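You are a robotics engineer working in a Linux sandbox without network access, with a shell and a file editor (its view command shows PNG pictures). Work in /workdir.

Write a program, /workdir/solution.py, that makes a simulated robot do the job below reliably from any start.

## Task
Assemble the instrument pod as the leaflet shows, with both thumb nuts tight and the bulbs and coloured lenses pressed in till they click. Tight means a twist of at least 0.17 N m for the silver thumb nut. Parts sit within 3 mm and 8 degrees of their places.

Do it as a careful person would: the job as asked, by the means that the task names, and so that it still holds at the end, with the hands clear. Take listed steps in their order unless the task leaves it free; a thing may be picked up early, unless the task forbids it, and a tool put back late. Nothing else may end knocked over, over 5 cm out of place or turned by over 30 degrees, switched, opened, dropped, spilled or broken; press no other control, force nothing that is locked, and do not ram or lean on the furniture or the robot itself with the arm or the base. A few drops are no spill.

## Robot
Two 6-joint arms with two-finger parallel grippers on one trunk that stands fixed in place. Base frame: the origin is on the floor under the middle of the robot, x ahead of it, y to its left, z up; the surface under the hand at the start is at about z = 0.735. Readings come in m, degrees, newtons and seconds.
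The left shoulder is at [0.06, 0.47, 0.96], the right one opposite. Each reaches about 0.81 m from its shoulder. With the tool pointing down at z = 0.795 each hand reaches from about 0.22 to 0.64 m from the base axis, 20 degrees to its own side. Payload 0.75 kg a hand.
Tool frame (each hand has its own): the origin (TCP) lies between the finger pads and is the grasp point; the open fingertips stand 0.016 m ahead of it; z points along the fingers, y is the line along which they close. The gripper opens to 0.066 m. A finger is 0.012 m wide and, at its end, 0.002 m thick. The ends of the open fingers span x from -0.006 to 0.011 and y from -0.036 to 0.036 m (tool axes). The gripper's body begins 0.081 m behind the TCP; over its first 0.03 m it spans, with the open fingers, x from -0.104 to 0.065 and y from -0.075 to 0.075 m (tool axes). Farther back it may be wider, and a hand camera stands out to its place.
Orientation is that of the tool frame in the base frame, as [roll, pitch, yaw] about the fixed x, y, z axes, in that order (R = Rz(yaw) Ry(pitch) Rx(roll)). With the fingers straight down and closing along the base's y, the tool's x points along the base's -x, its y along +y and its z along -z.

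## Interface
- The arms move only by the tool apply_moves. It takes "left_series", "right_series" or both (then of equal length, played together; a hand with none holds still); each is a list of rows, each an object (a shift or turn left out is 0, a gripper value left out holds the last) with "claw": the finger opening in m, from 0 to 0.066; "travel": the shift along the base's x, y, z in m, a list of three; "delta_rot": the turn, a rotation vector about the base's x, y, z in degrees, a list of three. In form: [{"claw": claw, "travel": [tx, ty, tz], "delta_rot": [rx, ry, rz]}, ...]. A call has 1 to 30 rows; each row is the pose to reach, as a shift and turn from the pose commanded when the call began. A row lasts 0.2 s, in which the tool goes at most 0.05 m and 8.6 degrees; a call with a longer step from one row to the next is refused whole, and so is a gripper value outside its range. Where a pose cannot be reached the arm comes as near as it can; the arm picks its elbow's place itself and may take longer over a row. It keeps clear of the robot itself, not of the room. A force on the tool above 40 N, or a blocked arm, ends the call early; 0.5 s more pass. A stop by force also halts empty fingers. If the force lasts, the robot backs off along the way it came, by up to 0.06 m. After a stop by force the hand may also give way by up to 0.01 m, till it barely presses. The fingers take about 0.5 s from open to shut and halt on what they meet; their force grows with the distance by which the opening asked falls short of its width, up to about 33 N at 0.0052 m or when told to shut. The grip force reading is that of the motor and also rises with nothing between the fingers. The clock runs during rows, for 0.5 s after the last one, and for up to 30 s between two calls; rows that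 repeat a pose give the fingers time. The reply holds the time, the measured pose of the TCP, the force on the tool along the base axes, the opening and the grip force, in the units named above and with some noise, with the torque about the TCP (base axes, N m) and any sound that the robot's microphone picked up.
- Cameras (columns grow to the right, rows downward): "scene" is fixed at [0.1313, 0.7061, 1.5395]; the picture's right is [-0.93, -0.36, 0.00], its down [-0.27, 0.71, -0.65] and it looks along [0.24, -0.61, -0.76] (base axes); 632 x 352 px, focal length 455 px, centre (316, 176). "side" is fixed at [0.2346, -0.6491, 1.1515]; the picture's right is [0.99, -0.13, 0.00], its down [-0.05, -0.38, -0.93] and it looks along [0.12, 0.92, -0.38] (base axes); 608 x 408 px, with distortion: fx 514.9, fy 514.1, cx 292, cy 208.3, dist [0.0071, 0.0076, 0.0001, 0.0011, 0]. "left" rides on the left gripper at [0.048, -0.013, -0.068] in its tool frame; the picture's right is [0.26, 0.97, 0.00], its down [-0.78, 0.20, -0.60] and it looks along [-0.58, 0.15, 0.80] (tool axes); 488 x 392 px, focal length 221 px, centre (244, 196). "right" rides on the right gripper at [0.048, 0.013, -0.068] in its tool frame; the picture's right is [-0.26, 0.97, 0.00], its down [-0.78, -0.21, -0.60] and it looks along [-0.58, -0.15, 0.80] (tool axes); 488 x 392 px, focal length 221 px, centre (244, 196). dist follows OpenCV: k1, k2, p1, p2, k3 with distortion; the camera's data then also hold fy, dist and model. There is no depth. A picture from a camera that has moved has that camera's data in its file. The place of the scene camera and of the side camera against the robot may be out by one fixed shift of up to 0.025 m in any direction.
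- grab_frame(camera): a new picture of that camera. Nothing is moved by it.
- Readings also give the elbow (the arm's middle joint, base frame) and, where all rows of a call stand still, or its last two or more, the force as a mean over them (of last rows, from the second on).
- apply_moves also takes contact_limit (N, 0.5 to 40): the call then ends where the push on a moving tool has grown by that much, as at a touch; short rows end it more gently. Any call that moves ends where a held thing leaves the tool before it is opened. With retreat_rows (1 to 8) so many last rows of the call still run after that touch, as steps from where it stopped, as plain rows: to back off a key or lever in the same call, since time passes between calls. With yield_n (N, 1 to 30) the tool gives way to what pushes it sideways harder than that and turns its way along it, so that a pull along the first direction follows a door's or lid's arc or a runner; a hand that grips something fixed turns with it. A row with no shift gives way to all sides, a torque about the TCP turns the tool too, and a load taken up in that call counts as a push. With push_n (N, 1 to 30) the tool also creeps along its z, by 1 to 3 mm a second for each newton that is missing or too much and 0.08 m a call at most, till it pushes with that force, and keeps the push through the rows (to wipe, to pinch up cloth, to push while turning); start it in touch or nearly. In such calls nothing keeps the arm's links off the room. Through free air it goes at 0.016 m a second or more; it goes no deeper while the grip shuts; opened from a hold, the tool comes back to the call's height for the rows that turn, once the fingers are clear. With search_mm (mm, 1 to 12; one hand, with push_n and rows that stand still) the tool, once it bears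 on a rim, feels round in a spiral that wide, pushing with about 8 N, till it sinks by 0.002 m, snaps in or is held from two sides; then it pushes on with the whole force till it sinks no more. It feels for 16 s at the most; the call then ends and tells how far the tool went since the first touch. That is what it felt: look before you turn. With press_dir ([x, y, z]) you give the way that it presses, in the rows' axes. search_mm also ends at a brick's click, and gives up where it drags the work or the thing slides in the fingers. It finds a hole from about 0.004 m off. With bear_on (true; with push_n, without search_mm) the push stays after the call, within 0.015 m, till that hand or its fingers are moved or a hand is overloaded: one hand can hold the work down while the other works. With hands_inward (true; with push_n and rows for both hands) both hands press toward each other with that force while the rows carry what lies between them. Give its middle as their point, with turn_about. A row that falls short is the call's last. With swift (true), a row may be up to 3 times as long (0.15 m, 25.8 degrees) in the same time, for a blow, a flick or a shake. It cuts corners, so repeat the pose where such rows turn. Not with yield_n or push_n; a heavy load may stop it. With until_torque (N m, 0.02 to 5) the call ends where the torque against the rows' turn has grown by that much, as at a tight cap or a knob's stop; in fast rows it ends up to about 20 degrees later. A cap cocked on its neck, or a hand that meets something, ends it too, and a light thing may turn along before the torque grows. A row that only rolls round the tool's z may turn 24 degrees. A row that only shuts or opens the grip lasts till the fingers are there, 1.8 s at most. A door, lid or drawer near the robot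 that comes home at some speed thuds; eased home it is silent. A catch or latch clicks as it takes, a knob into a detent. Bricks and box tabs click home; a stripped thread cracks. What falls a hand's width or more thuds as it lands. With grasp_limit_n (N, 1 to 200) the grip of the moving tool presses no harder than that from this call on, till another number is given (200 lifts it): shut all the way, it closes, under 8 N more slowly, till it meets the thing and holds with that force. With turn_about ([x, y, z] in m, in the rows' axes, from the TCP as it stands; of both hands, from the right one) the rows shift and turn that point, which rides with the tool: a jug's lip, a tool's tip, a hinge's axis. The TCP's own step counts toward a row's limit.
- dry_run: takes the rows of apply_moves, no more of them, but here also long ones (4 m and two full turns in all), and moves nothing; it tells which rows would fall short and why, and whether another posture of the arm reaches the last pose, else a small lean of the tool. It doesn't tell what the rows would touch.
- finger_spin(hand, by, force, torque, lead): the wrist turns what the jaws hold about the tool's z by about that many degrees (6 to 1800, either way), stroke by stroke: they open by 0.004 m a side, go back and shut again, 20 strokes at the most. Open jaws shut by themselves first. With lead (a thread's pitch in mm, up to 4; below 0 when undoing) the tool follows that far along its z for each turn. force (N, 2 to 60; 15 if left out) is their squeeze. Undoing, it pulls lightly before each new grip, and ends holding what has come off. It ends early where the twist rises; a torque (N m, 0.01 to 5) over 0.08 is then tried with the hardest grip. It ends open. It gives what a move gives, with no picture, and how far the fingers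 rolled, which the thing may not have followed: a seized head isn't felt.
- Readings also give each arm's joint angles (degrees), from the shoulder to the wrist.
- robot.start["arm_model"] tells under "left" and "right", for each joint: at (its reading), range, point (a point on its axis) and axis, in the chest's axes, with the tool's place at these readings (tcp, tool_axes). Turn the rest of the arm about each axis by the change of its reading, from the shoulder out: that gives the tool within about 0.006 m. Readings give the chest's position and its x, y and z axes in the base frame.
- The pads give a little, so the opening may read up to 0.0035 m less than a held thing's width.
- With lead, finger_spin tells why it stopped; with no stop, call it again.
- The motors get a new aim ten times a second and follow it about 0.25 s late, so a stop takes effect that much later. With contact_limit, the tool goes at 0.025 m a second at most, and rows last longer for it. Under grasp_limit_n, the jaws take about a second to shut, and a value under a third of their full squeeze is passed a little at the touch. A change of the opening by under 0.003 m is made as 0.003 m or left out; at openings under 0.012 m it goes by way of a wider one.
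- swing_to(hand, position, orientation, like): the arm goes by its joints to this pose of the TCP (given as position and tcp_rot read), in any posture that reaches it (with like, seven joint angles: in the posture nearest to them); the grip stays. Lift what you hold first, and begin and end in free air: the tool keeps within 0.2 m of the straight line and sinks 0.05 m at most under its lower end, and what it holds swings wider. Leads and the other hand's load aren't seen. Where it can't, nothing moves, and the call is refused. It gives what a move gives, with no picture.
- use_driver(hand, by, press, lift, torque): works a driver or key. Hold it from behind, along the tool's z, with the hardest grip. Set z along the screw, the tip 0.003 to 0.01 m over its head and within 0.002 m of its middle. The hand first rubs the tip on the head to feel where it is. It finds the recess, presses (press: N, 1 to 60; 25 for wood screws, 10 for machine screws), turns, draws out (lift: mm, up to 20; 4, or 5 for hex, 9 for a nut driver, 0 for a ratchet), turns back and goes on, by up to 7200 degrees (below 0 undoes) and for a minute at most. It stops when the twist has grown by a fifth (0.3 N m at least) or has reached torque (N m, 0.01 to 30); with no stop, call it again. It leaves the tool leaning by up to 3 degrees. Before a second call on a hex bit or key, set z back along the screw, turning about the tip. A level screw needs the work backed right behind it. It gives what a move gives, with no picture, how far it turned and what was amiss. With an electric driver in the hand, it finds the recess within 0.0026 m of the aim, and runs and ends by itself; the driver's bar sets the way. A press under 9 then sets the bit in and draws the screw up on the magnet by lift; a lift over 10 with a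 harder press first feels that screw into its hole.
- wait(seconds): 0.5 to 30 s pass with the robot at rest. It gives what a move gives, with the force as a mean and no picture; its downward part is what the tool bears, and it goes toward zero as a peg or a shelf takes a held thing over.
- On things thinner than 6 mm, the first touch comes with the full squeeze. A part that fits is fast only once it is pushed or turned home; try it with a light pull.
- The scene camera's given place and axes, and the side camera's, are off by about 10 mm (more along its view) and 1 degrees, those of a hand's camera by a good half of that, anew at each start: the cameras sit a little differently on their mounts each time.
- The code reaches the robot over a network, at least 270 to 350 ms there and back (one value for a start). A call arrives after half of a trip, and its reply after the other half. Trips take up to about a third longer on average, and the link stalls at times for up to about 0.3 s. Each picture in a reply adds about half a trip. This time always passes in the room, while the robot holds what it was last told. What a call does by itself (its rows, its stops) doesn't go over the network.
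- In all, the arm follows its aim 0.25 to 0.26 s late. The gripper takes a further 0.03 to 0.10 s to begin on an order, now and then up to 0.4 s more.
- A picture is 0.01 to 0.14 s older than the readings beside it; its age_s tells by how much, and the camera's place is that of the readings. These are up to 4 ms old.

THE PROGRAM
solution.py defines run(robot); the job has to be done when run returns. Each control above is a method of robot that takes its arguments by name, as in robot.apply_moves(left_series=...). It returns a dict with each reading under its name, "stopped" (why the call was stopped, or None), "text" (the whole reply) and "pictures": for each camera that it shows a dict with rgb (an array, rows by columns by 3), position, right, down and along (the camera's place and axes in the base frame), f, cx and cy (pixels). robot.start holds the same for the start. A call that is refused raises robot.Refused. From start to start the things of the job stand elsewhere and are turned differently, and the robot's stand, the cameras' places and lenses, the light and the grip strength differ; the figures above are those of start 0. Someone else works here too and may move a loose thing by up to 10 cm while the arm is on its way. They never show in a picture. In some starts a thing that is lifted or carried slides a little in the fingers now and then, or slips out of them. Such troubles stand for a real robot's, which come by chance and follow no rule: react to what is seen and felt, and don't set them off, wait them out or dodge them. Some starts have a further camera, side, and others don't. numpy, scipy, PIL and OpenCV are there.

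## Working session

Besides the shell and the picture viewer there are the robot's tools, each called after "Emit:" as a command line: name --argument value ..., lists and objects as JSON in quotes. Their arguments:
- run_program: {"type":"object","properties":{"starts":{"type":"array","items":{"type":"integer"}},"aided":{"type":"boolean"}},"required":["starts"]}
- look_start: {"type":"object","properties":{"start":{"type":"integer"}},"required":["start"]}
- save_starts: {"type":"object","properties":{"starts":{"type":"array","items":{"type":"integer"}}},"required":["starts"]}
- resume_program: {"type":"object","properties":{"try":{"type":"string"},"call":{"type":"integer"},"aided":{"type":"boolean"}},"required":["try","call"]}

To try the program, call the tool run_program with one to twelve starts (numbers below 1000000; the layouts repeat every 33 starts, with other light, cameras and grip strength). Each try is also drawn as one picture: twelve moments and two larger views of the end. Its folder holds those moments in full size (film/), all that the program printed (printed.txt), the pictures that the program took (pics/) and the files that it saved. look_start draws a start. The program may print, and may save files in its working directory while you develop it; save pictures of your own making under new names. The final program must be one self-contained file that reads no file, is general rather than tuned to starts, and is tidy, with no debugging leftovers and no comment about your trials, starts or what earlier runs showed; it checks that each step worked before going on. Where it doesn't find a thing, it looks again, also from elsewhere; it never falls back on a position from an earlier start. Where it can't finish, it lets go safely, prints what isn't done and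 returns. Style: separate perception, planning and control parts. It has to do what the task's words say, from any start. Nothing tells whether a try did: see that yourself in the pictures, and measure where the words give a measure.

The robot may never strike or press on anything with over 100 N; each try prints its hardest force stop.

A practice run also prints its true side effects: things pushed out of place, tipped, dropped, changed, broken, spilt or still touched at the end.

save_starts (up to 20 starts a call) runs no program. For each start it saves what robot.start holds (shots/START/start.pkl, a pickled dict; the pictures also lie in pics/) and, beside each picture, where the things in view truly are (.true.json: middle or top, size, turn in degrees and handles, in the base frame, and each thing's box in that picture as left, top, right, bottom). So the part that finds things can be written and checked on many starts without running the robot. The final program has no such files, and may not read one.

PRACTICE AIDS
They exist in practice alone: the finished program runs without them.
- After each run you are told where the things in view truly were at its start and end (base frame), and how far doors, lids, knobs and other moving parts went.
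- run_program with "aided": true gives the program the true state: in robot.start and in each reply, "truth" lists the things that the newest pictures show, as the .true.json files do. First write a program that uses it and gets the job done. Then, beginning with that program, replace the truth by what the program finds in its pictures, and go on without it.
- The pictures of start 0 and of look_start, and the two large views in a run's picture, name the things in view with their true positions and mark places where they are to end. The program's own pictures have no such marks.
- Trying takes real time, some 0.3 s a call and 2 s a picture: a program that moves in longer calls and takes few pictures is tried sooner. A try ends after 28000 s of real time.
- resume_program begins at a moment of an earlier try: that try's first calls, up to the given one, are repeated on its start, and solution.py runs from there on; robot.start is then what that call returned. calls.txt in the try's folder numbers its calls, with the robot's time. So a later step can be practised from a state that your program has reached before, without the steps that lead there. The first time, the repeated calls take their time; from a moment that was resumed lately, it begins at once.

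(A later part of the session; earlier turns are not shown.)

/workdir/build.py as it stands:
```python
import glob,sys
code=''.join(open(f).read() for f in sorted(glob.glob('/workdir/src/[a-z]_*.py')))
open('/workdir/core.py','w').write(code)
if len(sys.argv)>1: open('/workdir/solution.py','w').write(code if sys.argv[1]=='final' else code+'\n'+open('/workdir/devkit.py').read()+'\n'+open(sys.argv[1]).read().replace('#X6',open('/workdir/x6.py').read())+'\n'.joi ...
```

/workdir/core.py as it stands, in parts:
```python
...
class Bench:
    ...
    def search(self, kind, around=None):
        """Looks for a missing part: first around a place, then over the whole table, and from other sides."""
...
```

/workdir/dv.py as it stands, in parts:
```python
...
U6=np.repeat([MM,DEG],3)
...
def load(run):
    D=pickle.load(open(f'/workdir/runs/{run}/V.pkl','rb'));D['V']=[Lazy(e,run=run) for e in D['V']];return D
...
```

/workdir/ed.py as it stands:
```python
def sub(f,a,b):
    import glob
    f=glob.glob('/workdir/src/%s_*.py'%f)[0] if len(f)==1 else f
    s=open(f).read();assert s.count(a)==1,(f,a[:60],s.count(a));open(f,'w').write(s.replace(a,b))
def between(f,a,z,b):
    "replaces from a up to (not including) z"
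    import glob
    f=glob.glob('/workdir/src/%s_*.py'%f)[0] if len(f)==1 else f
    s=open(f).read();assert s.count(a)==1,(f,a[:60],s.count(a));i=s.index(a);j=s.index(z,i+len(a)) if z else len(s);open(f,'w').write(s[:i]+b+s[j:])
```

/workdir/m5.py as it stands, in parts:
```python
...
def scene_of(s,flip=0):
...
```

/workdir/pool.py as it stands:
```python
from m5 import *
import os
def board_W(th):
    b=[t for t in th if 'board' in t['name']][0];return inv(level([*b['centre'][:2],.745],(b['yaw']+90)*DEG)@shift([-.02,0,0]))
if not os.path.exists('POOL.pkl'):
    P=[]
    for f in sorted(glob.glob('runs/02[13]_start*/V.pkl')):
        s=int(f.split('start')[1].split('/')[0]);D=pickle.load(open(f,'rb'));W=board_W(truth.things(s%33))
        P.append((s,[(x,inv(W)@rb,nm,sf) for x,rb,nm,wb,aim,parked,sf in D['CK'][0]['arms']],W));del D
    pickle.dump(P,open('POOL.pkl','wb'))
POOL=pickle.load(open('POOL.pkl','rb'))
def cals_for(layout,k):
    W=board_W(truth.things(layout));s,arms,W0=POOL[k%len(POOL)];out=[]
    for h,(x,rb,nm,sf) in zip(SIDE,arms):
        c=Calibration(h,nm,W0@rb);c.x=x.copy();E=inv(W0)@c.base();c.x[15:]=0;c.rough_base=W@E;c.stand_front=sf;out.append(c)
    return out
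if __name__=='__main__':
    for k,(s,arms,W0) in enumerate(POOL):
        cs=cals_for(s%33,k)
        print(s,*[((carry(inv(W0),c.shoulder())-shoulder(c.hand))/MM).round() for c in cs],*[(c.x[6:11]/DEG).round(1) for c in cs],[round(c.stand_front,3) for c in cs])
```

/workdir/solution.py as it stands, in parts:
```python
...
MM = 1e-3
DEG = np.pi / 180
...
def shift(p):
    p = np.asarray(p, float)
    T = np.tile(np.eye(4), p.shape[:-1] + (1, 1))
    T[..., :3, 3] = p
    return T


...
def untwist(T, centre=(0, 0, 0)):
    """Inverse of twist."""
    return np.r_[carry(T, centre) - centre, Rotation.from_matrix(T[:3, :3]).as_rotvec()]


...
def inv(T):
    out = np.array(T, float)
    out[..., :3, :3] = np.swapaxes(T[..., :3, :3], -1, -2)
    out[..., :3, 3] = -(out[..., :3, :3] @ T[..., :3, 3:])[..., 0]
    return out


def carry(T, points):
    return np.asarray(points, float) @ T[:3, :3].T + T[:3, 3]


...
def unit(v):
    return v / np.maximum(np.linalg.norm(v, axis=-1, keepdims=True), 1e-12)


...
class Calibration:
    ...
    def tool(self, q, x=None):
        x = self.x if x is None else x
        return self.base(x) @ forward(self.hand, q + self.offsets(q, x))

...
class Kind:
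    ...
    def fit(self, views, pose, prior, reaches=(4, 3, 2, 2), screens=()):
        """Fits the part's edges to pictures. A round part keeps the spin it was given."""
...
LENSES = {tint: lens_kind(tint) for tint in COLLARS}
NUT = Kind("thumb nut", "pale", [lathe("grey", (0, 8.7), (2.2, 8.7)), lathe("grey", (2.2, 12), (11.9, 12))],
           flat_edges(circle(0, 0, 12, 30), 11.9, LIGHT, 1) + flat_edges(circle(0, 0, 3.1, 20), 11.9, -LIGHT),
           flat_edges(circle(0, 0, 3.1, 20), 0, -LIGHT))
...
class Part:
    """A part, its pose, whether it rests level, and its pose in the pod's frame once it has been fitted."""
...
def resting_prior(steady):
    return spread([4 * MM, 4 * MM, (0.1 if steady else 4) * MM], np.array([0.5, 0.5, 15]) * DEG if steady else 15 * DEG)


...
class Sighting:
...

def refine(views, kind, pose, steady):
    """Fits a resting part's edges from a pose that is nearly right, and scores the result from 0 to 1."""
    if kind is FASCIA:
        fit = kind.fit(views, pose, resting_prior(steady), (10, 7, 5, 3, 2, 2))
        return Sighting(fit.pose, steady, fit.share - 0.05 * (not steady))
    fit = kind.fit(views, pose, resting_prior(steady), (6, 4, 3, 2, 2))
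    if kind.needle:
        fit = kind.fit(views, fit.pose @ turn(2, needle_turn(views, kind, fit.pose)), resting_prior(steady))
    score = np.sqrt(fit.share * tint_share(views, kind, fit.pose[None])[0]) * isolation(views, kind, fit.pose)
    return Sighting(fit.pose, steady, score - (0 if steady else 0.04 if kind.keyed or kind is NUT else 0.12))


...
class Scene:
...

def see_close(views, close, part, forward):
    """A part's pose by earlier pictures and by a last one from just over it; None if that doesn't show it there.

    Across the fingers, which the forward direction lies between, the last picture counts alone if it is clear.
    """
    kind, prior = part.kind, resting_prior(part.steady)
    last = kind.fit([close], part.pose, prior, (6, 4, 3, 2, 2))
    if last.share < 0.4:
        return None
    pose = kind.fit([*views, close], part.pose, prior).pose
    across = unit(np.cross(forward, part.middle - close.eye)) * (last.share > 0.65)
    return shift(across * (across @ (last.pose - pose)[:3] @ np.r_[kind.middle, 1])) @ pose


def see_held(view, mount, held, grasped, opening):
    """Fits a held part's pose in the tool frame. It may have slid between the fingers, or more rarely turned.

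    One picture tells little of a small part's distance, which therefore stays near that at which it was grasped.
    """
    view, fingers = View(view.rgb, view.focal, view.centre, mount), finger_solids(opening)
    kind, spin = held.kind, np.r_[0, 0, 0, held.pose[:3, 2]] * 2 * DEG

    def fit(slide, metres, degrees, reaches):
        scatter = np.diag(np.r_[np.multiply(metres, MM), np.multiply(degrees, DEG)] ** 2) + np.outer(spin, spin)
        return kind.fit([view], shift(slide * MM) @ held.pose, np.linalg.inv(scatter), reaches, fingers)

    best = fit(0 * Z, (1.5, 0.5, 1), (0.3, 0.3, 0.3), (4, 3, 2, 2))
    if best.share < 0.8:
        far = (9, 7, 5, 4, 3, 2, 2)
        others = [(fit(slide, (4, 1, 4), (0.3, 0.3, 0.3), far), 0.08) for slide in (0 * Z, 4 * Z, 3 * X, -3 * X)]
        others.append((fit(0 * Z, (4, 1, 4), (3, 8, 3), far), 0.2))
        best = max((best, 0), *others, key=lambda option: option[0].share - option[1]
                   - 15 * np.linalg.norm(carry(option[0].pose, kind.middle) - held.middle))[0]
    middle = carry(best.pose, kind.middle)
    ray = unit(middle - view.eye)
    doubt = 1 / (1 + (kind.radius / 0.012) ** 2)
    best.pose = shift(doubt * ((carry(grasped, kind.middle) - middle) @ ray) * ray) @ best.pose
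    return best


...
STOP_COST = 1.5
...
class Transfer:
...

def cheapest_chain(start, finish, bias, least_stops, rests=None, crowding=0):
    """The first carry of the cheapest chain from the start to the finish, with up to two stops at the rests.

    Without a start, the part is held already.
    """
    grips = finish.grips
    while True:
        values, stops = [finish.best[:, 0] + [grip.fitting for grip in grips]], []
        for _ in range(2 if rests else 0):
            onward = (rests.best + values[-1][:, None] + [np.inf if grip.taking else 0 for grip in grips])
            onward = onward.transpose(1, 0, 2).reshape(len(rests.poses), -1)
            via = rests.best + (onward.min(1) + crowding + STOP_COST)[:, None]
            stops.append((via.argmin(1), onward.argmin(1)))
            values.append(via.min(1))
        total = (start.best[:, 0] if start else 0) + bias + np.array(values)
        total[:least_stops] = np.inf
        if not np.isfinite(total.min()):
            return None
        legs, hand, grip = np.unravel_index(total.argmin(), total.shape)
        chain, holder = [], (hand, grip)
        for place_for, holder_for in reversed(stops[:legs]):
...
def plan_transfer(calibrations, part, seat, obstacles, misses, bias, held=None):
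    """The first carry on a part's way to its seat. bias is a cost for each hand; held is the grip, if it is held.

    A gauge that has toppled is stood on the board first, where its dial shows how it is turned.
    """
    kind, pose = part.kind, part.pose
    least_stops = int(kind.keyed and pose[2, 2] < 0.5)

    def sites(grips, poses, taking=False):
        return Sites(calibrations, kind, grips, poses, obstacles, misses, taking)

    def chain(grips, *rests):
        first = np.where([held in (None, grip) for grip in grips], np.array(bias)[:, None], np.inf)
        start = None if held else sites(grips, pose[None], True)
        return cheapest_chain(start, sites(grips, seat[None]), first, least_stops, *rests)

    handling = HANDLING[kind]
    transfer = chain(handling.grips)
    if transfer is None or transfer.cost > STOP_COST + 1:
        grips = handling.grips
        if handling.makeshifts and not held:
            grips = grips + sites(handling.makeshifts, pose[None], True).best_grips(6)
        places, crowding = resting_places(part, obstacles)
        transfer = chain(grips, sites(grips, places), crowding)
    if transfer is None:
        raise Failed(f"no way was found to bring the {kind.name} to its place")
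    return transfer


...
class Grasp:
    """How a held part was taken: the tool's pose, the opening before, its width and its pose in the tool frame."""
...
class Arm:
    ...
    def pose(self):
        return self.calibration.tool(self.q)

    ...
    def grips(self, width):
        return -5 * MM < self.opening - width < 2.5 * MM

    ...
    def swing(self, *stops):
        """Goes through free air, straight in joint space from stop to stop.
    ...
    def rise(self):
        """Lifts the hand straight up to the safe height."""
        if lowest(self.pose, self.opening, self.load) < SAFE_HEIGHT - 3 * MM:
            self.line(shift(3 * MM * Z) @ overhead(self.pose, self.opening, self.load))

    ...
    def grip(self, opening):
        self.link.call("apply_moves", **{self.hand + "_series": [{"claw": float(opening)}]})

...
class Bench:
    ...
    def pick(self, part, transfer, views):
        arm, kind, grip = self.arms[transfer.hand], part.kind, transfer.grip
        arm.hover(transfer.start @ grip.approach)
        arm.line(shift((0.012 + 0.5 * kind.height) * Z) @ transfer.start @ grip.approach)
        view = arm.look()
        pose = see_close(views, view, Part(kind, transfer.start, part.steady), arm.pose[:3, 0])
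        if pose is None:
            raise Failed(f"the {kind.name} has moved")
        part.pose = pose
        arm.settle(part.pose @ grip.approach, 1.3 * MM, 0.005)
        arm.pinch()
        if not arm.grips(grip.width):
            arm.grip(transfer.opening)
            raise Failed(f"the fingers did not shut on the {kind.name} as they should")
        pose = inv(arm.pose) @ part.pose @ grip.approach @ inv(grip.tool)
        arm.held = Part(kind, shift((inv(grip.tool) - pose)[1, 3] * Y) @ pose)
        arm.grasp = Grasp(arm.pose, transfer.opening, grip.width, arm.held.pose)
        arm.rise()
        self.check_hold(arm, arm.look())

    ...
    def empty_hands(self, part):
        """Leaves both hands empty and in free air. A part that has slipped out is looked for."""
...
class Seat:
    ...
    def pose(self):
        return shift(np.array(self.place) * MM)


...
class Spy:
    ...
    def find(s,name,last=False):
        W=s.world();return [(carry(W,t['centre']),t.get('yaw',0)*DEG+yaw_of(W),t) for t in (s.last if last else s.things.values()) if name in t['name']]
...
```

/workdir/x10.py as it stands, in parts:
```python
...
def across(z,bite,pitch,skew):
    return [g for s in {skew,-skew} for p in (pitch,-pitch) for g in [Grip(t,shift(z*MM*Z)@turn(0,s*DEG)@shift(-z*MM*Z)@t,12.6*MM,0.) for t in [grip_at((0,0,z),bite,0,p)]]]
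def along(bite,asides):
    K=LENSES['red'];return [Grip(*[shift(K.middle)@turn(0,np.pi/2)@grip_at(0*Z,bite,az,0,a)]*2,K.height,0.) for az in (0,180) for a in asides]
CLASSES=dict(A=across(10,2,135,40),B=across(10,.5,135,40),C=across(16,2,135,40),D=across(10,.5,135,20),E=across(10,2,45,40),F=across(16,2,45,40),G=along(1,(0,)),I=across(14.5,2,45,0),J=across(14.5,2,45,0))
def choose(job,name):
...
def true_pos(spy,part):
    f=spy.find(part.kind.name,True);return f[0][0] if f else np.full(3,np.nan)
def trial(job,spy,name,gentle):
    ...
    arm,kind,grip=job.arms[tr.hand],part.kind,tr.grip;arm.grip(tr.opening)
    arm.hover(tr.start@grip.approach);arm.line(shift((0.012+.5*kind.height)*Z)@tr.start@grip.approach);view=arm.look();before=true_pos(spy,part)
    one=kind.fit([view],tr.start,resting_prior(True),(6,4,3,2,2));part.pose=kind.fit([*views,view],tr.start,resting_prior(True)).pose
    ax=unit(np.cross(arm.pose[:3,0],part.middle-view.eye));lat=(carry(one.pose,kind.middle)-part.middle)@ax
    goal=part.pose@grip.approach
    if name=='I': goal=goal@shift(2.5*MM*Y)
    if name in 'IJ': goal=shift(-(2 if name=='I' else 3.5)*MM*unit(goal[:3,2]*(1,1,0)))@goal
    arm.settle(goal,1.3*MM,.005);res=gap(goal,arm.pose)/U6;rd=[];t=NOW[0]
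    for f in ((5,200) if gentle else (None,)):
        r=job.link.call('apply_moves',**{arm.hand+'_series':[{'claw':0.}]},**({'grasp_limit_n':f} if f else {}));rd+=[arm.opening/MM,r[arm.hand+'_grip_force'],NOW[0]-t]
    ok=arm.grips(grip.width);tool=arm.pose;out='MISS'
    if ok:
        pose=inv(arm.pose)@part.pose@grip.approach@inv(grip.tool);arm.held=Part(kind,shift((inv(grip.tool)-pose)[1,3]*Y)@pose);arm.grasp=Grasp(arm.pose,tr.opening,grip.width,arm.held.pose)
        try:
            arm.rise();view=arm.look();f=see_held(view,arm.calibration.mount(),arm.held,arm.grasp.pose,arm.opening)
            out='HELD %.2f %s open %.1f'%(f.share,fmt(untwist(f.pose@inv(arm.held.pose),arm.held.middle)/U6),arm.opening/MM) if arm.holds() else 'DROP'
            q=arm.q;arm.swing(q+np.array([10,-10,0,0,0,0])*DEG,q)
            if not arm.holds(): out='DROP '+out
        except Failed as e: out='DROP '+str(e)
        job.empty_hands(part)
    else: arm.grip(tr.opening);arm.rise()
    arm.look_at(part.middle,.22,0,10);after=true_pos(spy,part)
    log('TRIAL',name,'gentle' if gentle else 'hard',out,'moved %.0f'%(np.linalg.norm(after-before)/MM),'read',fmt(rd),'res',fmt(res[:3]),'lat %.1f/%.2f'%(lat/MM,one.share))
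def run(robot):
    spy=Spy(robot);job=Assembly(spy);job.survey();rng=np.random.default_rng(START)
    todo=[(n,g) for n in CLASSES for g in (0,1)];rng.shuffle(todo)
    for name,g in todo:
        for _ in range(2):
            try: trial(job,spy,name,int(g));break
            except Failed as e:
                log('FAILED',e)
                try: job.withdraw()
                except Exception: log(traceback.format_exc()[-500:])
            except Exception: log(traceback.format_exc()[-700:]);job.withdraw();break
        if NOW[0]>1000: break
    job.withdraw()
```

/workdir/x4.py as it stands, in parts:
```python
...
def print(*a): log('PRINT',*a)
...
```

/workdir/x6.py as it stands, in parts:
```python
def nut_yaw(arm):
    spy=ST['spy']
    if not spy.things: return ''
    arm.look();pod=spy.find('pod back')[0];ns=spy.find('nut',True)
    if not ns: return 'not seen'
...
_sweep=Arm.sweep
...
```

```bash
cd /workdir && python3 - <<'E'
from ed import *
sub('e','''    return Sighting(fit.pose, steady, score - (0 if steady else 0.04 if kind.keyed or kind is NUT else 0.12))
''','''    return Sighting(fit.pose, steady, score - rarity(kind, fit.pose, steady))
''')
sub('e','''def refine(views, kind''','''def rarity(kind, pose, steady):
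    """What a sighting's score loses because a part seldom leans, and a peg seldom stands on its stem."""
    if kind.keyed or kind is NUT:
        return 0.04 * (not steady)
    return 0.06 * (pose[2, 2] > 0.9) if steady else 0.12


def refine(views, kind''')
sub('f','''            via = rests.best + (onward.min(1) + crowding + STOP_COST)[:, None]
''','''            via = rests.best + onward.min(1)[:, None] + stop_costs
''')
sub('f','rests=None, crowding=0):','rests=None, stop_costs=0):')
sub('f','''    Without a start, the part is held already.
''','''    Without a start, the part is held already. The costs of stopping are given for each rest and grip.
''')
sub('f','''        transfer = chain(grips, sites(grips, places), crowding)
''','''        risk = 6 * np.outer(np.linalg.norm(places[:, :3, 3] - pose[:3, 3], axis=1), [grip.taking for grip in grips])
        transfer = chain(grips, sites(grips, places), STOP_COST + crowding[:, None] + risk)
''')
sub('f','''    A gauge that has toppled is stood on the board first, where its dial shows how it is turned.
''','''    A gauge that has toppled is stood on the board first, where its dial shows how it is turned. In a makeshift grip
    a part is carried no farther than need be.
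''')
s=open('x10.py').read()
s=s.replace("CLASSES=dict(A=across(10,2,135,40),B=across(10,.5,135,40),C=across(16,2,135,40),D=across(10,.5,135,20),E=across(10,2,45,40),F=across(16,2,45,40),G=along(1,(0,)),I=across(14.5,2,45,0),J=across(14.5,2,45,0))","CLASSES=dict(A=across(10,2,135,40),C=across(16,2,135,40),D=across(10,.5,135,20),K=across(10,.5,45,20),F=across(16,2,45,40))")
s=s.replace("spy.find(part.kind.name,True)","spy.find(part.kind.name.split()[0]+' warning',True)")
s=s.replace("for f in ((5,200) if gentle else (None,)):","for f in ((5,200),(5,5),(9,9))[gentle]:")
s=s.replace("ok=arm.grips(grip.width)","ok=.007<arm.opening<.019")
s=s.replace("arm.grasp=Grasp(arm.pose,tr.opening,grip.width,arm.held.pose)","arm.grasp=Grasp(arm.pose,tr.opening,arm.opening,arm.held.pose)")
s=s.replace("arm.swing(q+np.array([10,-10,0,0,0,0])*DEG,q)","arm.swing(q+np.array([10,-10,0,0,0,0])*DEG,q+np.array([0,-5,0,0,0,0])*DEG,q+np.array([10,-10,0,0,0,0])*DEG,q);out+=' end %.1f'%(arm.opening/MM)")
s=s.replace("'gentle' if gentle else 'hard'","('firm','L5','L9')[gentle]").replace("for g in (0,1)]","for g in (0,1,2)]").replace("NOW[0]>1000","NOW[0]>620")
s=s.replace("job.empty_hands(part)\n    else: arm.grip(tr.opening);arm.rise()","job.empty_hands(part)\n    else: arm.grip(tr.opening);arm.rise()\n    rd.append(arm.opening/MM)")
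open('x12.py','w').write(s)
E
python3 build.py x12.py && python3 -c "import ast;ast.parse(open('solution.py').read())"
```

```text
(no output)
```

Emit:
run_program --starts '[2,3,4,5,6,9,10,12,19]' --aided true

```text
start 2: the program ran to its end; ended at 631 s after 387 calls; force stops 0; side effects: none; picture: runs/030_start2/film.png
truly, at the start (base frame, m): black pod back middle [0.465, -0.03, 0.77], turned -90.0 degrees; speedometer middle [0.609, 0.159, 0.762], turned 66.0 degrees; fuel gauge middle [0.51, 0.263, 0.762], turned 115.0 degrees; teal pod fascia middle [0.582, -0.03, 0.759], turned -90.0 degrees; small panel bulb middle [0.359, 0.04, 0.751], turned 146.0 degrees; small panel bulb middle [0.348, 0.184, 0.751], turned 27.0 degrees; small panel bulb middle [0.398, -0.072, 0.751], turned 83.0 degrees; silver thumb nut middle [0.6, -0.208, 0.751], turned -113.0 degrees; silver thumb nut middle [0.55, -0.297, 0.751], turned -54.0 degrees; green warning lens middle [0.39, -0.227, 0.751], turned -167.0 degrees; blue warning lens middle [0.354, -0.159, 0.751], turned -91.0 degrees; red warning lens middle [0.642, -0.219, 0.741], turned -104.0 degrees; pod parts board middle [0.485, -0.03, 0.745], turned -90.0 degrees
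truly, at the end (base frame, m): black pod back middle [0.465, -0.03, 0.77], turned -90.0 degrees; speedometer middle [0.609, 0.159, 0.762], turned 66.0 degrees; fuel gauge middle [0.51, 0.263, 0.762], turned 115.0 degrees; teal pod fascia middle [0.582, -0.03, 0.759], turned -90.0 degrees; small panel bulb middle [0.359, 0.04, 0.751], turned 146.0 degrees; small panel bulb middle [0.348, 0.184, 0.751], turned 27.0 degrees; small panel bulb middle [0.398, -0.072, 0.751], turned 83.0 degrees; silver thumb nut middle [0.6, -0.208, 0.751], turned -113.0 degrees; silver thumb nut middle [0.55, -0.297, 0.751], turned -54.0 degrees; green warning lens middle [0.402, -0.235, 0.751], turned 128.0 degrees; blue warning lens middle [0.373, -0.104, 0.752], turned 168.0 degrees; red warning lens middle [0.642, -0.219, 0.741], turned -104.0 degrees; yellow patch lead middle [0.614, -0.515, 0.737]

start 3: the program ran to its end; ended at 646 s after 414 calls; force stops 0; side effects: none; picture: runs/030_start3/film.png
truly, at the start (base frame, m): black pod back middle [0.415, -0.08, 0.77], turned -90.0 degrees; speedometer middle [0.374, 0.283, 0.752], turned -87.0 degrees; fuel gauge middle [0.413, 0.122, 0.762], turned -125.0 degrees; teal pod fascia middle [0.551, -0.133, 0.759], turned -77.0 degrees; small panel bulb middle [0.318, 0.246, 0.741], turned 148.0 degrees; small panel bulb middle [0.309, -0.11, 0.751], turned 133.0 degrees; small panel bulb middle [0.331, 0.06, 0.751], turned 107.0 degrees; silver thumb nut middle [0.366, -0.255, 0.751], turned -98.0 degrees; silver thumb nut middle [0.569, -0.406, 0.741], turned 178.0 degrees; green warning lens middle [0.32, -0.16, 0.751], turned 94.0 degrees; blue warning lens middle [0.368, -0.307, 0.751],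 turned 93.0 degrees; red warning lens middle [0.412, -0.229, 0.751], turned 38.0 degrees; pod parts board middle [0.435, -0.08, 0.745], turned -90.0 degrees
truly, at the end (base frame, m): black pod back middle [0.416, -0.08, 0.77], turned -90.0 degrees; speedometer middle [0.374, 0.283, 0.752], turned -87.0 degrees; fuel gauge middle [0.414, 0.122, 0.762], turned -125.0 degrees; teal pod fascia middle [0.552, -0.132, 0.759], turned -77.0 degrees; small panel bulb middle [0.318, 0.246, 0.741], turned 148.0 degrees; small panel bulb middle [0.31, -0.11, 0.751], turned -138.0 degrees; small panel bulb middle [0.331, 0.06, 0.751], turned -164.0 degrees; silver thumb nut middle [0.368, -0.255, 0.751], turned -98.0 degrees; silver thumb nut middle [0.569, -0.406, 0.741], turned 178.0 degrees; green warning lens middle [0.321, -0.16, 0.752], turned -176.0 degrees; blue warning lens middle [0.374, -0.301, 0.751], turned 118.0 degrees; red warning lens middle [0.42, -0.234, 0.751], turned -159.0 degrees; yellow patch lead middle [0.564, -0.565, 0.737]; orange work shirt middle [0.639, 0.445, 0.781], its own corners (two of the hem, then the upper outer ends) [[0.599, 0.485, 0.737], [0.533, 0.411, 0.737], [0.655, 0.385, 0.736], [0.563, 0.552, 0.736]], the middle of its top edge [0.64, 0.447, 0.737], 12% lying open

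start 4: the program ran to its end; ended at 645 s after 414 calls; force stops 0; side effects: none; picture: runs/030_start4/film.png
truly, at the start (base frame, m): black pod back middle [0.415, 0.02, 0.77], turned -90.0 degrees; speedometer middle [0.506, 0.218, 0.762], turned -89.0 degrees; fuel gauge middle [0.606, 0.202, 0.752], turned 0.0 degrees; teal pod fascia middle [0.532, 0.02, 0.759], turned -90.0 degrees; small panel bulb middle [0.247, 0.16, 0.741], turned 33.0 degrees; small panel bulb middle [0.352, 0.173, 0.751], turned -92.0 degrees; small panel bulb middle [0.323, 0.296, 0.751], turned 55.0 degrees; silver thumb nut middle [0.529, -0.166, 0.751], turned -11.0 degrees; silver thumb nut middle [0.517, -0.237, 0.751], turned -32.0 degrees; green warning lens middle [0.312, -0.145, 0.751], turned 179.0 degrees; blue warning lens middle [0.356, -0.308, 0.741], turned -123.0 degrees; red warning lens middle [0.365, -0.163, 0.751], turned -117.0 degrees; pod parts board middle [0.435, 0.02, 0.745], turned -90.0 degrees
truly, at the end (base frame, m): black pod back middle [0.415, 0.02, 0.77], turned -90.0 degrees; speedometer middle [0.506, 0.218, 0.762], turned -89.0 degrees; fuel gauge middle [0.606, 0.202, 0.752], turned 0.0 degrees; teal pod fascia middle [0.532, 0.02, 0.759], turned -90.0 degrees; small panel bulb middle [0.247, 0.16, 0.741], turned 33.0 degrees; small panel bulb middle [0.352, 0.173, 0.751], turned -138.0 degrees; small panel bulb middle [0.323, 0.296, 0.751], turned 73.0 degrees; silver thumb nut middle [0.529, -0.166, 0.751], turned -11.0 degrees; silver thumb nut middle [0.517, -0.237, 0.751], turned -32.0 degrees; green warning lens middle [0.37, -0.224, 0.752], turned 83.0 degrees; blue warning lens middle [0.337, -0.289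, 0.741], turned -84.0 degrees; red warning lens middle [0.366, -0.163, 0.752], turned 162.0 degrees; yellow patch lead middle [0.564, -0.465, 0.737]; red patch lead middle [0.564, -0.595, 0.737]; orange work shirt middle [0.639, 0.545, 0.781], its own corners (two of the hem, then the upper outer ends) [[0.599, 0.585, 0.737], [0.533, 0.51, 0.737], [0.655, 0.485, 0.736], [0.563, 0.651, 0.736]], the middle of its top edge [0.64, 0.547, 0.737], 12% lying open

start 5: the program ran to its end; ended at 641 s after 404 calls; force stops 0; side effects: none; picture: runs/030_start5/film.png
truly, at the start (base frame, m): black pod back middle [0.475, 0.182, 0.77], turned -88.0 degrees; speedometer middle [0.478, 0.418, 0.762], turned 173.0 degrees; fuel gauge middle [0.586, 0.348, 0.762], turned 16.0 degrees; teal pod fascia middle [0.592, 0.186, 0.759], turned -88.0 degrees; small panel bulb middle [0.36, 0.272, 0.751], turned -98.0 degrees; small panel bulb middle [0.357, 0.394, 0.751], turned 164.0 degrees; small panel bulb middle [0.373, 0.095, 0.751], turned 129.0 degrees; silver thumb nut middle [0.543, 0.04, 0.751], turned 146.0 degrees; silver thumb nut middle [0.59, -0.102, 0.751], turned -164.0 degrees; green warning lens middle [0.394, 0.032, 0.751], turned 98.0 degrees; blue warning lens middle [0.319, 0.004, 0.741], turned 178.0 degrees; red warning lens middle [0.503, -0.008, 0.751], turned -142.0 degrees; pod parts board middle [0.495, 0.182, 0.745], turned -88.0 degrees
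truly, at the end (base frame, m): black pod back middle [0.475, 0.182, 0.77], turned -88.0 degrees; speedometer middle [0.478, 0.418, 0.762], turned 173.0 degrees; fuel gauge middle [0.586, 0.348, 0.762], turned 16.0 degrees; teal pod fascia middle [0.592, 0.186, 0.759], turned -88.0 degrees; small panel bulb middle [0.36, 0.272, 0.751], turned -98.0 degrees; small panel bulb middle [0.357, 0.394, 0.751], turned 164.0 degrees; small panel bulb middle [0.373, 0.095, 0.751], turned 129.0 degrees; silver thumb nut middle [0.543, 0.04, 0.751], turned 146.0 degrees; silver thumb nut middle [0.59, -0.102, 0.751], turned -164.0 degrees; green warning lens middle [0.4, 0.034, 0.751], turned 84.0 degrees; blue warning lens middle [0.344, -0.016, 0.742], turned 113.0 degrees; red warning lens middle [0.517, -0.011, 0.751], turned 152.0 degrees; red patch lead middle [0.614, -0.445, 0.737]; pod parts board middle [0.495, 0.182, 0.745], turned -88.0 degrees

start 6: the program ran to its end; ended at 661 s after 417 calls; force stops 0; side effects: none; picture: runs/030_start6/film.png
truly, at the start (base frame, m): black pod back middle [0.357, -0.016, 0.77], turned -88.0 degrees; speedometer middle [0.351, 0.278, 0.762], turned 24.0 degrees; fuel gauge middle [0.511, 0.22, 0.762], turned -172.0 degrees; teal pod fascia middle [0.474, -0.013, 0.759], turned -88.0 degrees; small panel bulb middle [0.254, 0.052, 0.751], turned -118.0 degrees; small panel bulb middle [0.26, 0.002, 0.751], turned -128.0 degrees; small panel bulb middle [0.236, 0.23, 0.751], turned -134.0 degrees; silver thumb nut middle [0.418, -0.192, 0.751], turned -88.0 degrees; silver thumb nut middle [0.526, -0.281, 0.751], turned 59.0 degrees; green warning lens middle [0.388, -0.357, 0.741], turned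 75.0 degrees; blue warning lens middle [0.243, -0.278, 0.751], turned -141.0 degrees; red warning lens middle [0.399, -0.154, 0.751], turned 166.0 degrees; pod parts board middle [0.377, -0.016, 0.745], turned -88.0 degrees; yellow patch lead middle [0.514, -0.515, 0.737]; yellow plug middle [0.609, -0.479, 0.741], turned -90.0 degrees; pod leaflet middle [0.703, -0.019, 0.868], turned -84.0 degrees
truly, at the end (base frame, m): black pod back middle [0.357, -0.016, 0.77], turned -88.0 degrees; speedometer middle [0.351, 0.278, 0.762], turned 24.0 degrees; fuel gauge middle [0.511, 0.22, 0.762], turned -172.0 degrees; teal pod fascia middle [0.474, -0.013, 0.759], turned -88.0 degrees; small panel bulb middle [0.254, 0.052, 0.751], turned -118.0 degrees; small panel bulb middle [0.26, 0.002, 0.751], turned -128.0 degrees; small panel bulb middle [0.236, 0.23, 0.751], turned -134.0 degrees; silver thumb nut middle [0.418, -0.192, 0.751], turned -88.0 degrees; silver thumb nut middle [0.526, -0.281, 0.751], turned 59.0 degrees; green warning lens middle [0.337, -0.37, 0.741], turned -12.0 degrees; blue warning lens middle [0.243, -0.278, 0.751], turned -141.0 degrees; red warning lens middle [0.415, -0.126, 0.751], turned -147.0 degrees; yellow patch lead middle [0.514, -0.515, 0.737]; orange work shirt middle [0.589, 0.495, 0.781], its own corners (two of the hem, then the upper outer ends) [[0.549, 0.535, 0.737], [0.483, 0.46, 0.737], [0.605, 0.435, 0.736], [0.513, 0.601, 0.736]], the middle of its top edge [0.59, 0.497, 0.737], 12% lying open; red patch lead middle [0.514, -0.645, 0.737]; yellow plug middle [0.609, -0.479, 0.741], turned -90.0 degrees

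start 9: the program ran to its end; ended at 657 s after 414 calls; force stops 0; side effects: none; picture: runs/030_start9/film.png
truly, at the start (base frame, m): black pod back middle [0.415, -0.08, 0.77], turned -90.0 degrees; speedometer middle [0.433, 0.191, 0.762], turned 13.0 degrees; fuel gauge middle [0.535, 0.104, 0.762], turned 76.0 degrees; teal pod fascia middle [0.532, -0.08, 0.759], turned -90.0 degrees; small panel bulb middle [0.293, -0.018, 0.751], turned -121.0 degrees; small panel bulb middle [0.321, 0.05, 0.751], turned -56.0 degrees; small panel bulb middle [0.336, 0.229, 0.741], turned -153.0 degrees; silver thumb nut middle [0.432, -0.26, 0.751], turned -110.0 degrees; silver thumb nut middle [0.547, -0.294, 0.751], turned 102.0 degrees; green warning lens middle [0.296, -0.276, 0.751], turned -141.0 degrees; blue warning lens middle [0.484, -0.353, 0.751], turned -16.0 degrees; red warning lens middle [0.495, -0.254, 0.751], turned 83.0 degrees; pod parts board middle [0.435, -0.08, 0.745], turned -90.0 degrees; pod leaflet middle [0.755, -0.03, 0.868], turned -108.0 degrees
truly, at the end (base frame, m): black pod back middle [0.415, -0.08, 0.77], turned -90.0 degrees; speedometer middle [0.433, 0.191, 0.762], turned 13.0 degrees; fuel gauge middle [0.535, 0.104, 0.762], turned 76.0 degrees; teal pod fascia middle [0.532, -0.08, 0.759], turned -90.0 degrees; small panel bulb middle [0.293, -0.018, 0.751], turned -121.0 degrees; small panel bulb middle [0.321, 0.05, 0.751], turned -56.0 degrees; small panel bulb middle [0.336, 0.229, 0.741], turned -153.0 degrees; silver thumb nut middle [0.432, -0.26, 0.751], turned -110.0 degrees; silver thumb nut middle [0.547, -0.294, 0.751], turned 102.0 degrees; green warning lens middle [0.305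, -0.263, 0.752], turned 19.0 degrees; blue warning lens middle [0.484, -0.353, 0.751], turned -16.0 degrees; red warning lens middle [0.451, -0.231, 0.752], turned 149.0 degrees; yellow patch lead middle [0.564, -0.565, 0.737]; orange work shirt middle [0.639, 0.445, 0.781], its own corners (two of the hem, then the upper outer ends) [[0.599, 0.485, 0.737], [0.533, 0.41, 0.737], [0.655, 0.385, 0.736], [0.563, 0.551, 0.736]], the middle of its top edge [0.64, 0.447, 0.737], 12% lying open

start 10: the program ran to its end; ended at 639 s after 418 calls; force stops 0; side effects: none; picture: runs/030_start10/film.png
truly, at the start (base frame, m): black pod back middle [0.415, 0.094, 0.77], turned -89.0 degrees; speedometer middle [0.501, 0.39, 0.762], turned 75.0 degrees; fuel gauge middle [0.519, 0.256, 0.762], turned 23.0 degrees; teal pod fascia middle [0.532, 0.096, 0.759], turned -89.0 degrees; small panel bulb middle [0.334, 0.19, 0.751], turned 83.0 degrees; small panel bulb middle [0.309, 0.105, 0.751], turned 98.0 degrees; small panel bulb middle [0.264, 0.143, 0.741], turned 4.0 degrees; silver thumb nut middle [0.59, -0.066, 0.746], turned -14.0 degrees; silver thumb nut middle [0.541, -0.149, 0.751], turned 19.0 degrees; green warning lens middle [0.328, -0.163, 0.751], turned -132.0 degrees; blue warning lens middle [0.335, -0.024, 0.751], turned -132.0 degrees; red warning lens middle [0.434, -0.049, 0.751], turned -121.0 degrees; pod parts board middle [0.435, 0.094, 0.745], turned -89.0 degrees; yellow patch lead middle [0.564, -0.365, 0.737]
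truly, at the end (base frame, m): black pod back middle [0.415, 0.094, 0.77], turned -89.0 degrees; speedometer middle [0.501, 0.39, 0.762], turned 75.0 degrees; fuel gauge middle [0.519, 0.256, 0.762], turned 23.0 degrees; teal pod fascia middle [0.532, 0.096, 0.759], turned -89.0 degrees; small panel bulb middle [0.334, 0.19, 0.751], turned 83.0 degrees; small panel bulb middle [0.309, 0.105, 0.751], turned 98.0 degrees; small panel bulb middle [0.264, 0.143, 0.741], turned 4.0 degrees; silver thumb nut middle [0.59, -0.067, 0.746], turned -13.0 degrees; silver thumb nut middle [0.541, -0.149, 0.751], turned 19.0 degrees; green warning lens middle [0.332, -0.119, 0.752], turned 3.0 degrees; blue warning lens middle [0.335, -0.024, 0.751], turned -132.0 degrees; red warning lens middle [0.437, -0.048, 0.751], turned -51.0 degrees; red patch lead middle [0.564, -0.495, 0.737]; yellow patch lead middle [0.564, -0.365, 0.737]
solution.py:543: RuntimeWarning: divide by zero encountered in divide
  return (rgb[..., 0] - rgb[..., 2]) / (rgb[..., 0] + rgb[..., 2] + 20)

start 12: the program ran to its end; ended at 512 s after 328 calls; force stops 0; side effects: none; picture: runs/030_start12/film.png
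truly, at the start (base frame, m): black pod back middle [0.363, 0.017, 0.77], turned -88.0 degrees; speedometer middle [0.308, 0.368, 0.752], turned 174.0 degrees; fuel gauge middle [0.513, 0.228, 0.762], turned -3.0 degrees; teal pod fascia middle [0.48, 0.021, 0.759], turned -88.0 degrees; small panel bulb middle [0.251, 0.306, 0.751], turned 59.0 degrees; small panel bulb middle [0.277, 0.146, 0.751], turned 42.0 degrees; small panel bulb middle [0.243, 0.068, 0.751], turned -107.0 degrees; silver thumb nut middle [0.397, -0.158, 0.751], turned 119.0 degrees; silver thumb nut middle [0.502, -0.187, 0.751], turned -23.0 degrees; green warning lens middle [0.417, -0.263, 0.751], turned -67.0 degrees; blue warning lens middle [0.313, -0.138, 0.751], turned -75.0 degrees; red warning lens middle [0.485, -0.118, 0.751], turned -103.0 degrees; pod parts board middle [0.383, 0.018, 0.745], turned -88.0 degrees; yellow patch lead middle [0.514, -0.465, 0.737]; yellow plug middle [0.609, -0.429, 0.741], turned -90.0 degrees; yellow plug middle [0.609, -0.501, 0.741], turned -90.0 degrees
truly, at the end (base frame, m): black pod back middle [0.363, 0.017, 0.77], turned -88.0 degrees; speedometer middle [0.308, 0.368, 0.752], turned 174.0 degrees; fuel gauge middle [0.513, 0.228, 0.762], turned -3.0 degrees; teal pod fascia middle [0.48, 0.021, 0.759], turned -88.0 degrees; small panel bulb middle [0.251, 0.306, 0.751], turned 59.0 degrees; small panel bulb middle [0.277, 0.146, 0.751], turned 42.0 degrees; small panel bulb middle [0.243, 0.068, 0.751], turned -107.0 degrees; silver thumb nut middle [0.397, -0.158, 0.751], turned 119.0 degrees; silver thumb nut middle [0.445, -0.219, 0.751], turned -20.0 degrees; green warning lens middle [0.417, -0.263, 0.751], turned -67.0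 degrees; blue warning lens middle [0.303, -0.096, 0.752], turned 39.0 degrees; red warning lens middle [0.487, -0.113, 0.752], turned 155.0 degrees; yellow patch lead middle [0.514, -0.465, 0.737]; orange work shirt middle [0.589, 0.545, 0.781], its own corners (two of the hem, then the upper outer ends) [[0.549, 0.585, 0.737], [0.483, 0.51, 0.737], [0.605, 0.485, 0.736], [0.513, 0.651, 0.736]], the middle of its top edge [0.59, 0.547, 0.737], 12% lying open; red patch lead middle [0.514, -0.595, 0.737]; yellow plug middle [0.609, -0.429, 0.741], turned -90.0 degrees

start 19: the program ran to its end; ended at 648 s after 387 calls; force stops 0; side effects: none; picture: runs/030_start19/film.png
truly, at the start (base frame, m): black pod back middle [0.41, -0.034, 0.77], turned -87.0 degrees; speedometer middle [0.442, 0.133, 0.762], turned -3.0 degrees; fuel gauge middle [0.47, 0.235, 0.762], turned 122.0 degrees; teal pod fascia middle [0.527, -0.028, 0.759], turned -87.0 degrees; small panel bulb middle [0.307, 0.164, 0.751], turned -5.0 degrees; small panel bulb middle [0.331, 0.0, 0.751], turned -173.0 degrees; small panel bulb middle [0.319, 0.117, 0.751], turned -14.0 degrees; silver thumb nut middle [0.547, -0.208, 0.751], turned -145.0 degrees; silver thumb nut middle [0.515, -0.294, 0.751], turned -55.0 degrees; green warning lens middle [0.446, -0.319, 0.751], turned -113.0 degrees; blue warning lens middle [0.3, -0.243, 0.751], turned 165.0 degrees; red warning lens middle [0.48, -0.164, 0.751], turned 106.0 degrees; pod parts board middle [0.43, -0.033, 0.745], turned -87.0 degrees; pod leaflet middle [0.751, -0.049, 0.868], turned -102.0 degrees
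truly, at the end (base frame, m): black pod back middle [0.41, -0.034, 0.77], turned -87.0 degrees; speedometer middle [0.527, 0.172, 0.762], turned -2.0 degrees; fuel gauge middle [0.47, 0.235, 0.762], turned 122.0 degrees; teal pod fascia middle [0.527, -0.028, 0.759], turned -87.0 degrees; small panel bulb middle [0.307, 0.164, 0.751], turned -5.0 degrees; small panel bulb middle [0.331, 0.0, 0.751], turned -173.0 degrees; small panel bulb middle [0.319, 0.117, 0.751], turned -13.0 degrees; silver thumb nut middle [0.547, -0.208, 0.751], turned -145.0 degrees; silver thumb nut middle [0.515, -0.294, 0.751], turned -55.0 degrees; green warning lens middle [0.446, -0.319, 0.751], turned -113.0 degrees; blue warning lens middle [0.346, -0.239, 0.751], turned 64.0 degrees; red warning lens middle [0.48, -0.162, 0.751], turned 55.0 degrees; yellow patch lead middle [0.564, -0.565, 0.737]; orange work shirt middle [0.639, 0.445, 0.781], its own corners (two of the hem, then the upper outer ends) [[0.599, 0.485, 0.737], [0.533, 0.411, 0.737], [0.655, 0.385, 0.736], [0.563, 0.552, 0.736]], the middle of its top edge [0.64, 0.447, 0.737], 12% lying open
```

```bash
cd /workdir && grep -h TRIAL runs/030_start*/log.txt | python3 -c "
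import sys,re,collections
R=collections.defaultdict(list)
for l in sys.stdin:
    m=re.search(r'TRIAL (\w) (\w+) (\w+).* moved (\S+)',l);R[m[2]].append((m[1],m[3],m[4],l))
for mode,v in R.items():
    print(mode,len(v),collections.Counter(o for _,o,_,_ in v),{c:'%d/%d'%(sum(o=='HELD' for k,o,_,_ in v if k==c),sum(k==c for k,*_ in v)) for c in 'ACDKF'})
    print('   moved on fail',[(c+o[0],m) for c,o,m,_ in v if o!='HELD'])
    print('   moved on held',sorted(float(m) for c,o,m,_ in v if o=='HELD')[-6:])
    print('   openings',sorted(float(re.search(r'open (\S+)',l)[1]) for c,o,m,l in v if o=='HELD'))
    print('   reopened',min(float(re.search(r'read \[(.*?)\]',l)[1].split()[-1]) for c,o,m,l in v))
"; grep -h -E "Trace|Error|FAILED" runs/030_start*/log.txt | cut -c1-140 | sed 's/^\[[^]]*\]//' | sort | uniq -c; grep -n -A3 "^def warmth" src/*.py
```

```text
L5 35 Counter({'HELD': 29, 'MISS': 6}) {'A': '6/6', 'C': '8/8', 'D': '6/7', 'K': '6/8', 'F': '3/6'}
   moved on fail [('DM', '17'), ('KM', '0'), ('FM', '6'), ('FM', '15'), ('KM', '0'), ('FM', '28')]
   moved on held [6.0, 7.0, 8.0, 8.0, 10.0, 13.0]
   openings [8.3, 11.7, 11.9, 11.9, 11.9, 11.9, 12.0, 12.1, 12.2, 12.2, 12.2, 12.2, 12.3, 12.9, 13.4, 13.8, 13.8, 13.9, 13.9, 14.0, 14.0, 14.1, 14.1, 14.1, 14.1, 14.2, 14.2, 14.3, 15.0]
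   reopened 20.7
L9 32 Counter({'HELD': 27, 'MISS': 4, 'DROP': 1}) {'A': '7/9', 'C': '6/6', 'D': '5/5', 'K': '6/6', 'F': '3/6'}
   moved on fail [('AM', '14'), ('FM', '6'), ('AD', '0'), ('FM', '8'), ('FM', '49')]
   moved on held [6.0, 6.0, 7.0, 7.0, 10.0, 16.0]
   openings [8.1, 11.6, 11.8, 11.8, 11.9, 11.9, 12.0, 12.0, 12.1, 12.2, 12.2, 12.2, 12.2, 12.2, 13.1, 13.4, 13.6, 13.6, 13.7, 13.7, 13.8, 13.8, 13.9, 13.9, 14.0, 14.1, 14.2]
   reopened 18.0
firm 35 Counter({'HELD': 33, 'MISS': 2}) {'A': '5/6', 'C': '7/7', 'D': '8/8', 'K': '8/8', 'F': '5/6'}
   moved on fail [('AM', '26'), ('FM', '9')]
   moved on held [5.0, 7.0, 7.0, 8.0, 11.0, 12.0]
   openings [11.2, 11.2, 11.3, 11.3, 11.3, 11.3, 11.3, 11.4, 11.4, 11.4, 11.4, 11.4, 11.4, 11.4, 11.6, 11.6, 11.6, 11.6, 12.7, 12.9, 12.9, 12.9, 13.0, 13.0, 13.1, 13.1, 13.1, 13.3, 13.3, 13.3, 13.4, 13.5, 13.6]
   reopened 17.9
      2  FAILED the blue lens was not where it had been
      2  FAILED the green lens was not where it had been
      2  FAILED the red lens was not where it had been
src/d_calibration.py:70:def warmth(rgb):
src/d_calibration.py-71-    return (rgb[..., 0] - rgb[..., 2]) / (rgb[..., 0] + rgb[..., 2] + 20)
src/d_calibration.py-72-
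src/d_calibration.py-73-
```

```bash
cd /workdir; grep -n -A10 "def colours" src/*.py | cut -c1-170; grep -n "warmth(" src/*.py | cut -c1-170; grep -n -A22 "^def mosaic" src/*.py | cut -c1-170
```

```text
src/b_edges.py:49:    def colours(self, pixels):
src/b_edges.py-50-        pixels = pixels.astype(np.float32)
src/b_edges.py-51-        return cv2.remap(self.rgb, pixels[..., 0], pixels[..., 1], cv2.INTER_CUBIC,
src/b_edges.py-52-                         borderMode=cv2.BORDER_REPLICATE)
src/b_edges.py-53-
src/b_edges.py-54-
src/b_edges.py-55-@dataclass
src/b_edges.py-56-class Edges:
src/b_edges.py-57-    """Samples along the edges of a thing. Crossing an edge along its normal, the colour mix falls.
src/b_edges.py-58-
src/b_edges.py-59-    facing is +1 or -1 for samples that count only where the normal points to or away from the camera.
src/d_calibration.py:70:def warmth(rgb):
src/d_calibration.py:76:    wood = np.median(np.concatenate([v.rgb[~v.hidden & (warmth(v.rgb) > 0.1)] for v in views]) @ LIGHT)
src/d_calibration.py:80:        return np.stack([(2 * ramp(warmth(rgb), 0, -0.1) - 1) * (1 - dark), dark], -1)
src/d_calibration.py:96:    return np.median(np.concatenate([rgb[(seen > 0) & bare & (warmth(rgb) > 0.1)] for rgb, seen in tops]), 0)
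src/e_parts.py:17:    return ramp(abs(warmth(rgb) - 0.045), 0.16, 0.09) * ramp(excess(rgb, 1), 0.15, 0.05)
src/e_parts.py:29:    "black": lambda rgb: ramp(rgb.max(-1), 105, 80) * ramp(abs(warmth(rgb)), 0.2, 0.12),
src/d_calibration.py:31:def mosaic(views, grid, z, feature):
src/d_calibration.py-32-    """A feature of the colours, averaged over the pictures on the plane at height z."""
src/d_calibration.py-33-    total = weight = 0
src/d_calibration.py-34-    for view in views:
src/d_calibration.py-35-        rgb, sharpness = top_view(view, grid, z)
src/d_calibration.py-36-        total, weight = total + feature(rgb) * sharpness[..., None], weight + sharpness
src/d_calibration.py-37-    return (total / (weight[..., None] + 1e-6)).astype(np.float32)
src/d_calibration.py-38-
src/d_calibration.py-39-
src/d_calibration.py-40-def box_distance(points, x, y, half_x, half_y, corner=0):
src/d_calibration.py-41-    """Signed distance (mm) of points (m) from a level rectangle with round corners (mm)."""
src/d_calibration.py-42-    d = abs(points[..., :2] / MM - (x, y)) - (half_x - corner, half_y - corner)
src/d_calibration.py-43-    return np.linalg.norm(np.maximum(d, 0), axis=-1) + np.minimum(d.max(-1), 0) - corner
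src/d_calibration.py-44-
src/d_calibration.py-45-
src/d_calibration.py-46-def floor_height(points):
src/d_calibration.py-47-    return np.where(box_distance(points, *BOARD) < 0, 0, TABLE_Z)
src/d_calibration.py-48-
src/d_calibration.py-49-
src/d_calibration.py-50-def best_placement(image, grid, pattern, radius, yaws):
src/d_calibration.py-51-    """The level pose at which a pattern (a function of points in its own frame) matches a top view best."""
src/d_calibration.py-52-    n = int(radius / grid.step)
src/d_calibration.py-53-    span = (-n * grid.step, (n + 0.5) * grid.step)
```

```bash
cd /workdir && python3 build.py && (OMP_NUM_THREADS=1 timeout 560 python3 m21.py none 0 17 > /tmp/a0.txt 2>&1 & OMP_NUM_THREADS=1 timeout 560 python3 m21.py none 17 33 > /tmp/a1.txt 2>&1; wait; cat /tmp/a0.txt /tmp/a1.txt | awk 'NF>3' | cut -c1-200; cat /tmp/a0.txt /tmp/a1.txt | wc -l)
```

```text
0 0  33s red :R(10)L(1)
30 30  27s red :R(11)L(1)
33
```

```bash
cd /workdir && python3 - <<'E'
from ed import *
sub('b','''        return cv2.remap(self.rgb, pixels[..., 0], pixels[..., 1], cv2.INTER_CUBIC,
                         borderMode=cv2.BORDER_REPLICATE)''','''        return cv2.remap(self.rgb, pixels[..., 0], pixels[..., 1], cv2.INTER_CUBIC,
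                         borderMode=cv2.BORDER_REPLICATE).clip(0)''')
between('e','def see_close','def see_held','''def see_close(views, close, part, tool):
    """A part's pose by earlier pictures and a last one, taken with the tool just over it; None if it is not there.

    In the direction in which the fingers shut, the last picture counts alone if it is clear.
    """
    kind, prior = part.kind, resting_prior(part.steady)
    last = kind.fit([close], part.pose, prior, (6, 4, 3, 2, 2))
    if last.share < 0.4:
        return None
    pose = kind.fit([*views, close], part.pose, prior).pose
    aside = unit(np.cross(tool[:3, 0], part.middle - close.eye))
    error = (carry(last.pose, kind.middle) - carry(pose, kind.middle)) @ aside
    return shift(error * aside) @ pose if last.share > 0.65 else pose


''')
sub('h','Part(kind, transfer.start, part.steady), arm.pose[:3, 0])','Part(kind, transfer.start, part.steady), arm.pose)')
E
python3 build.py final && python3 lint.py 2>&1 | grep -v "unused local" | head; awk 'length>120' solution.py | wc -l; python3 - <<'E'
from m28 import *
from dv import load
D=load('029_start198');V=D['V'];k=[i for i,e in enumerate(V) if e['by'].startswith('pick')][0];e=V[k];K=LENSES['red']
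sc,_=scene_of(0);p=[p for p in sc.parts if p.kind is K][0]
T=see_close([V[k-2]['v'],V[k-1]['v']],e['v'],p,e['tool']);print(untwist(T@inv(p.pose),p.middle)/U6)
E
cp solution.py final_031.py; rm -rf src_031; cp -r src src_031
```

```text
unused: []
odd attrs: set()
long: [] 2723
0
[-0.59  1.83  0.01  0.02  0.03  7.32]
```

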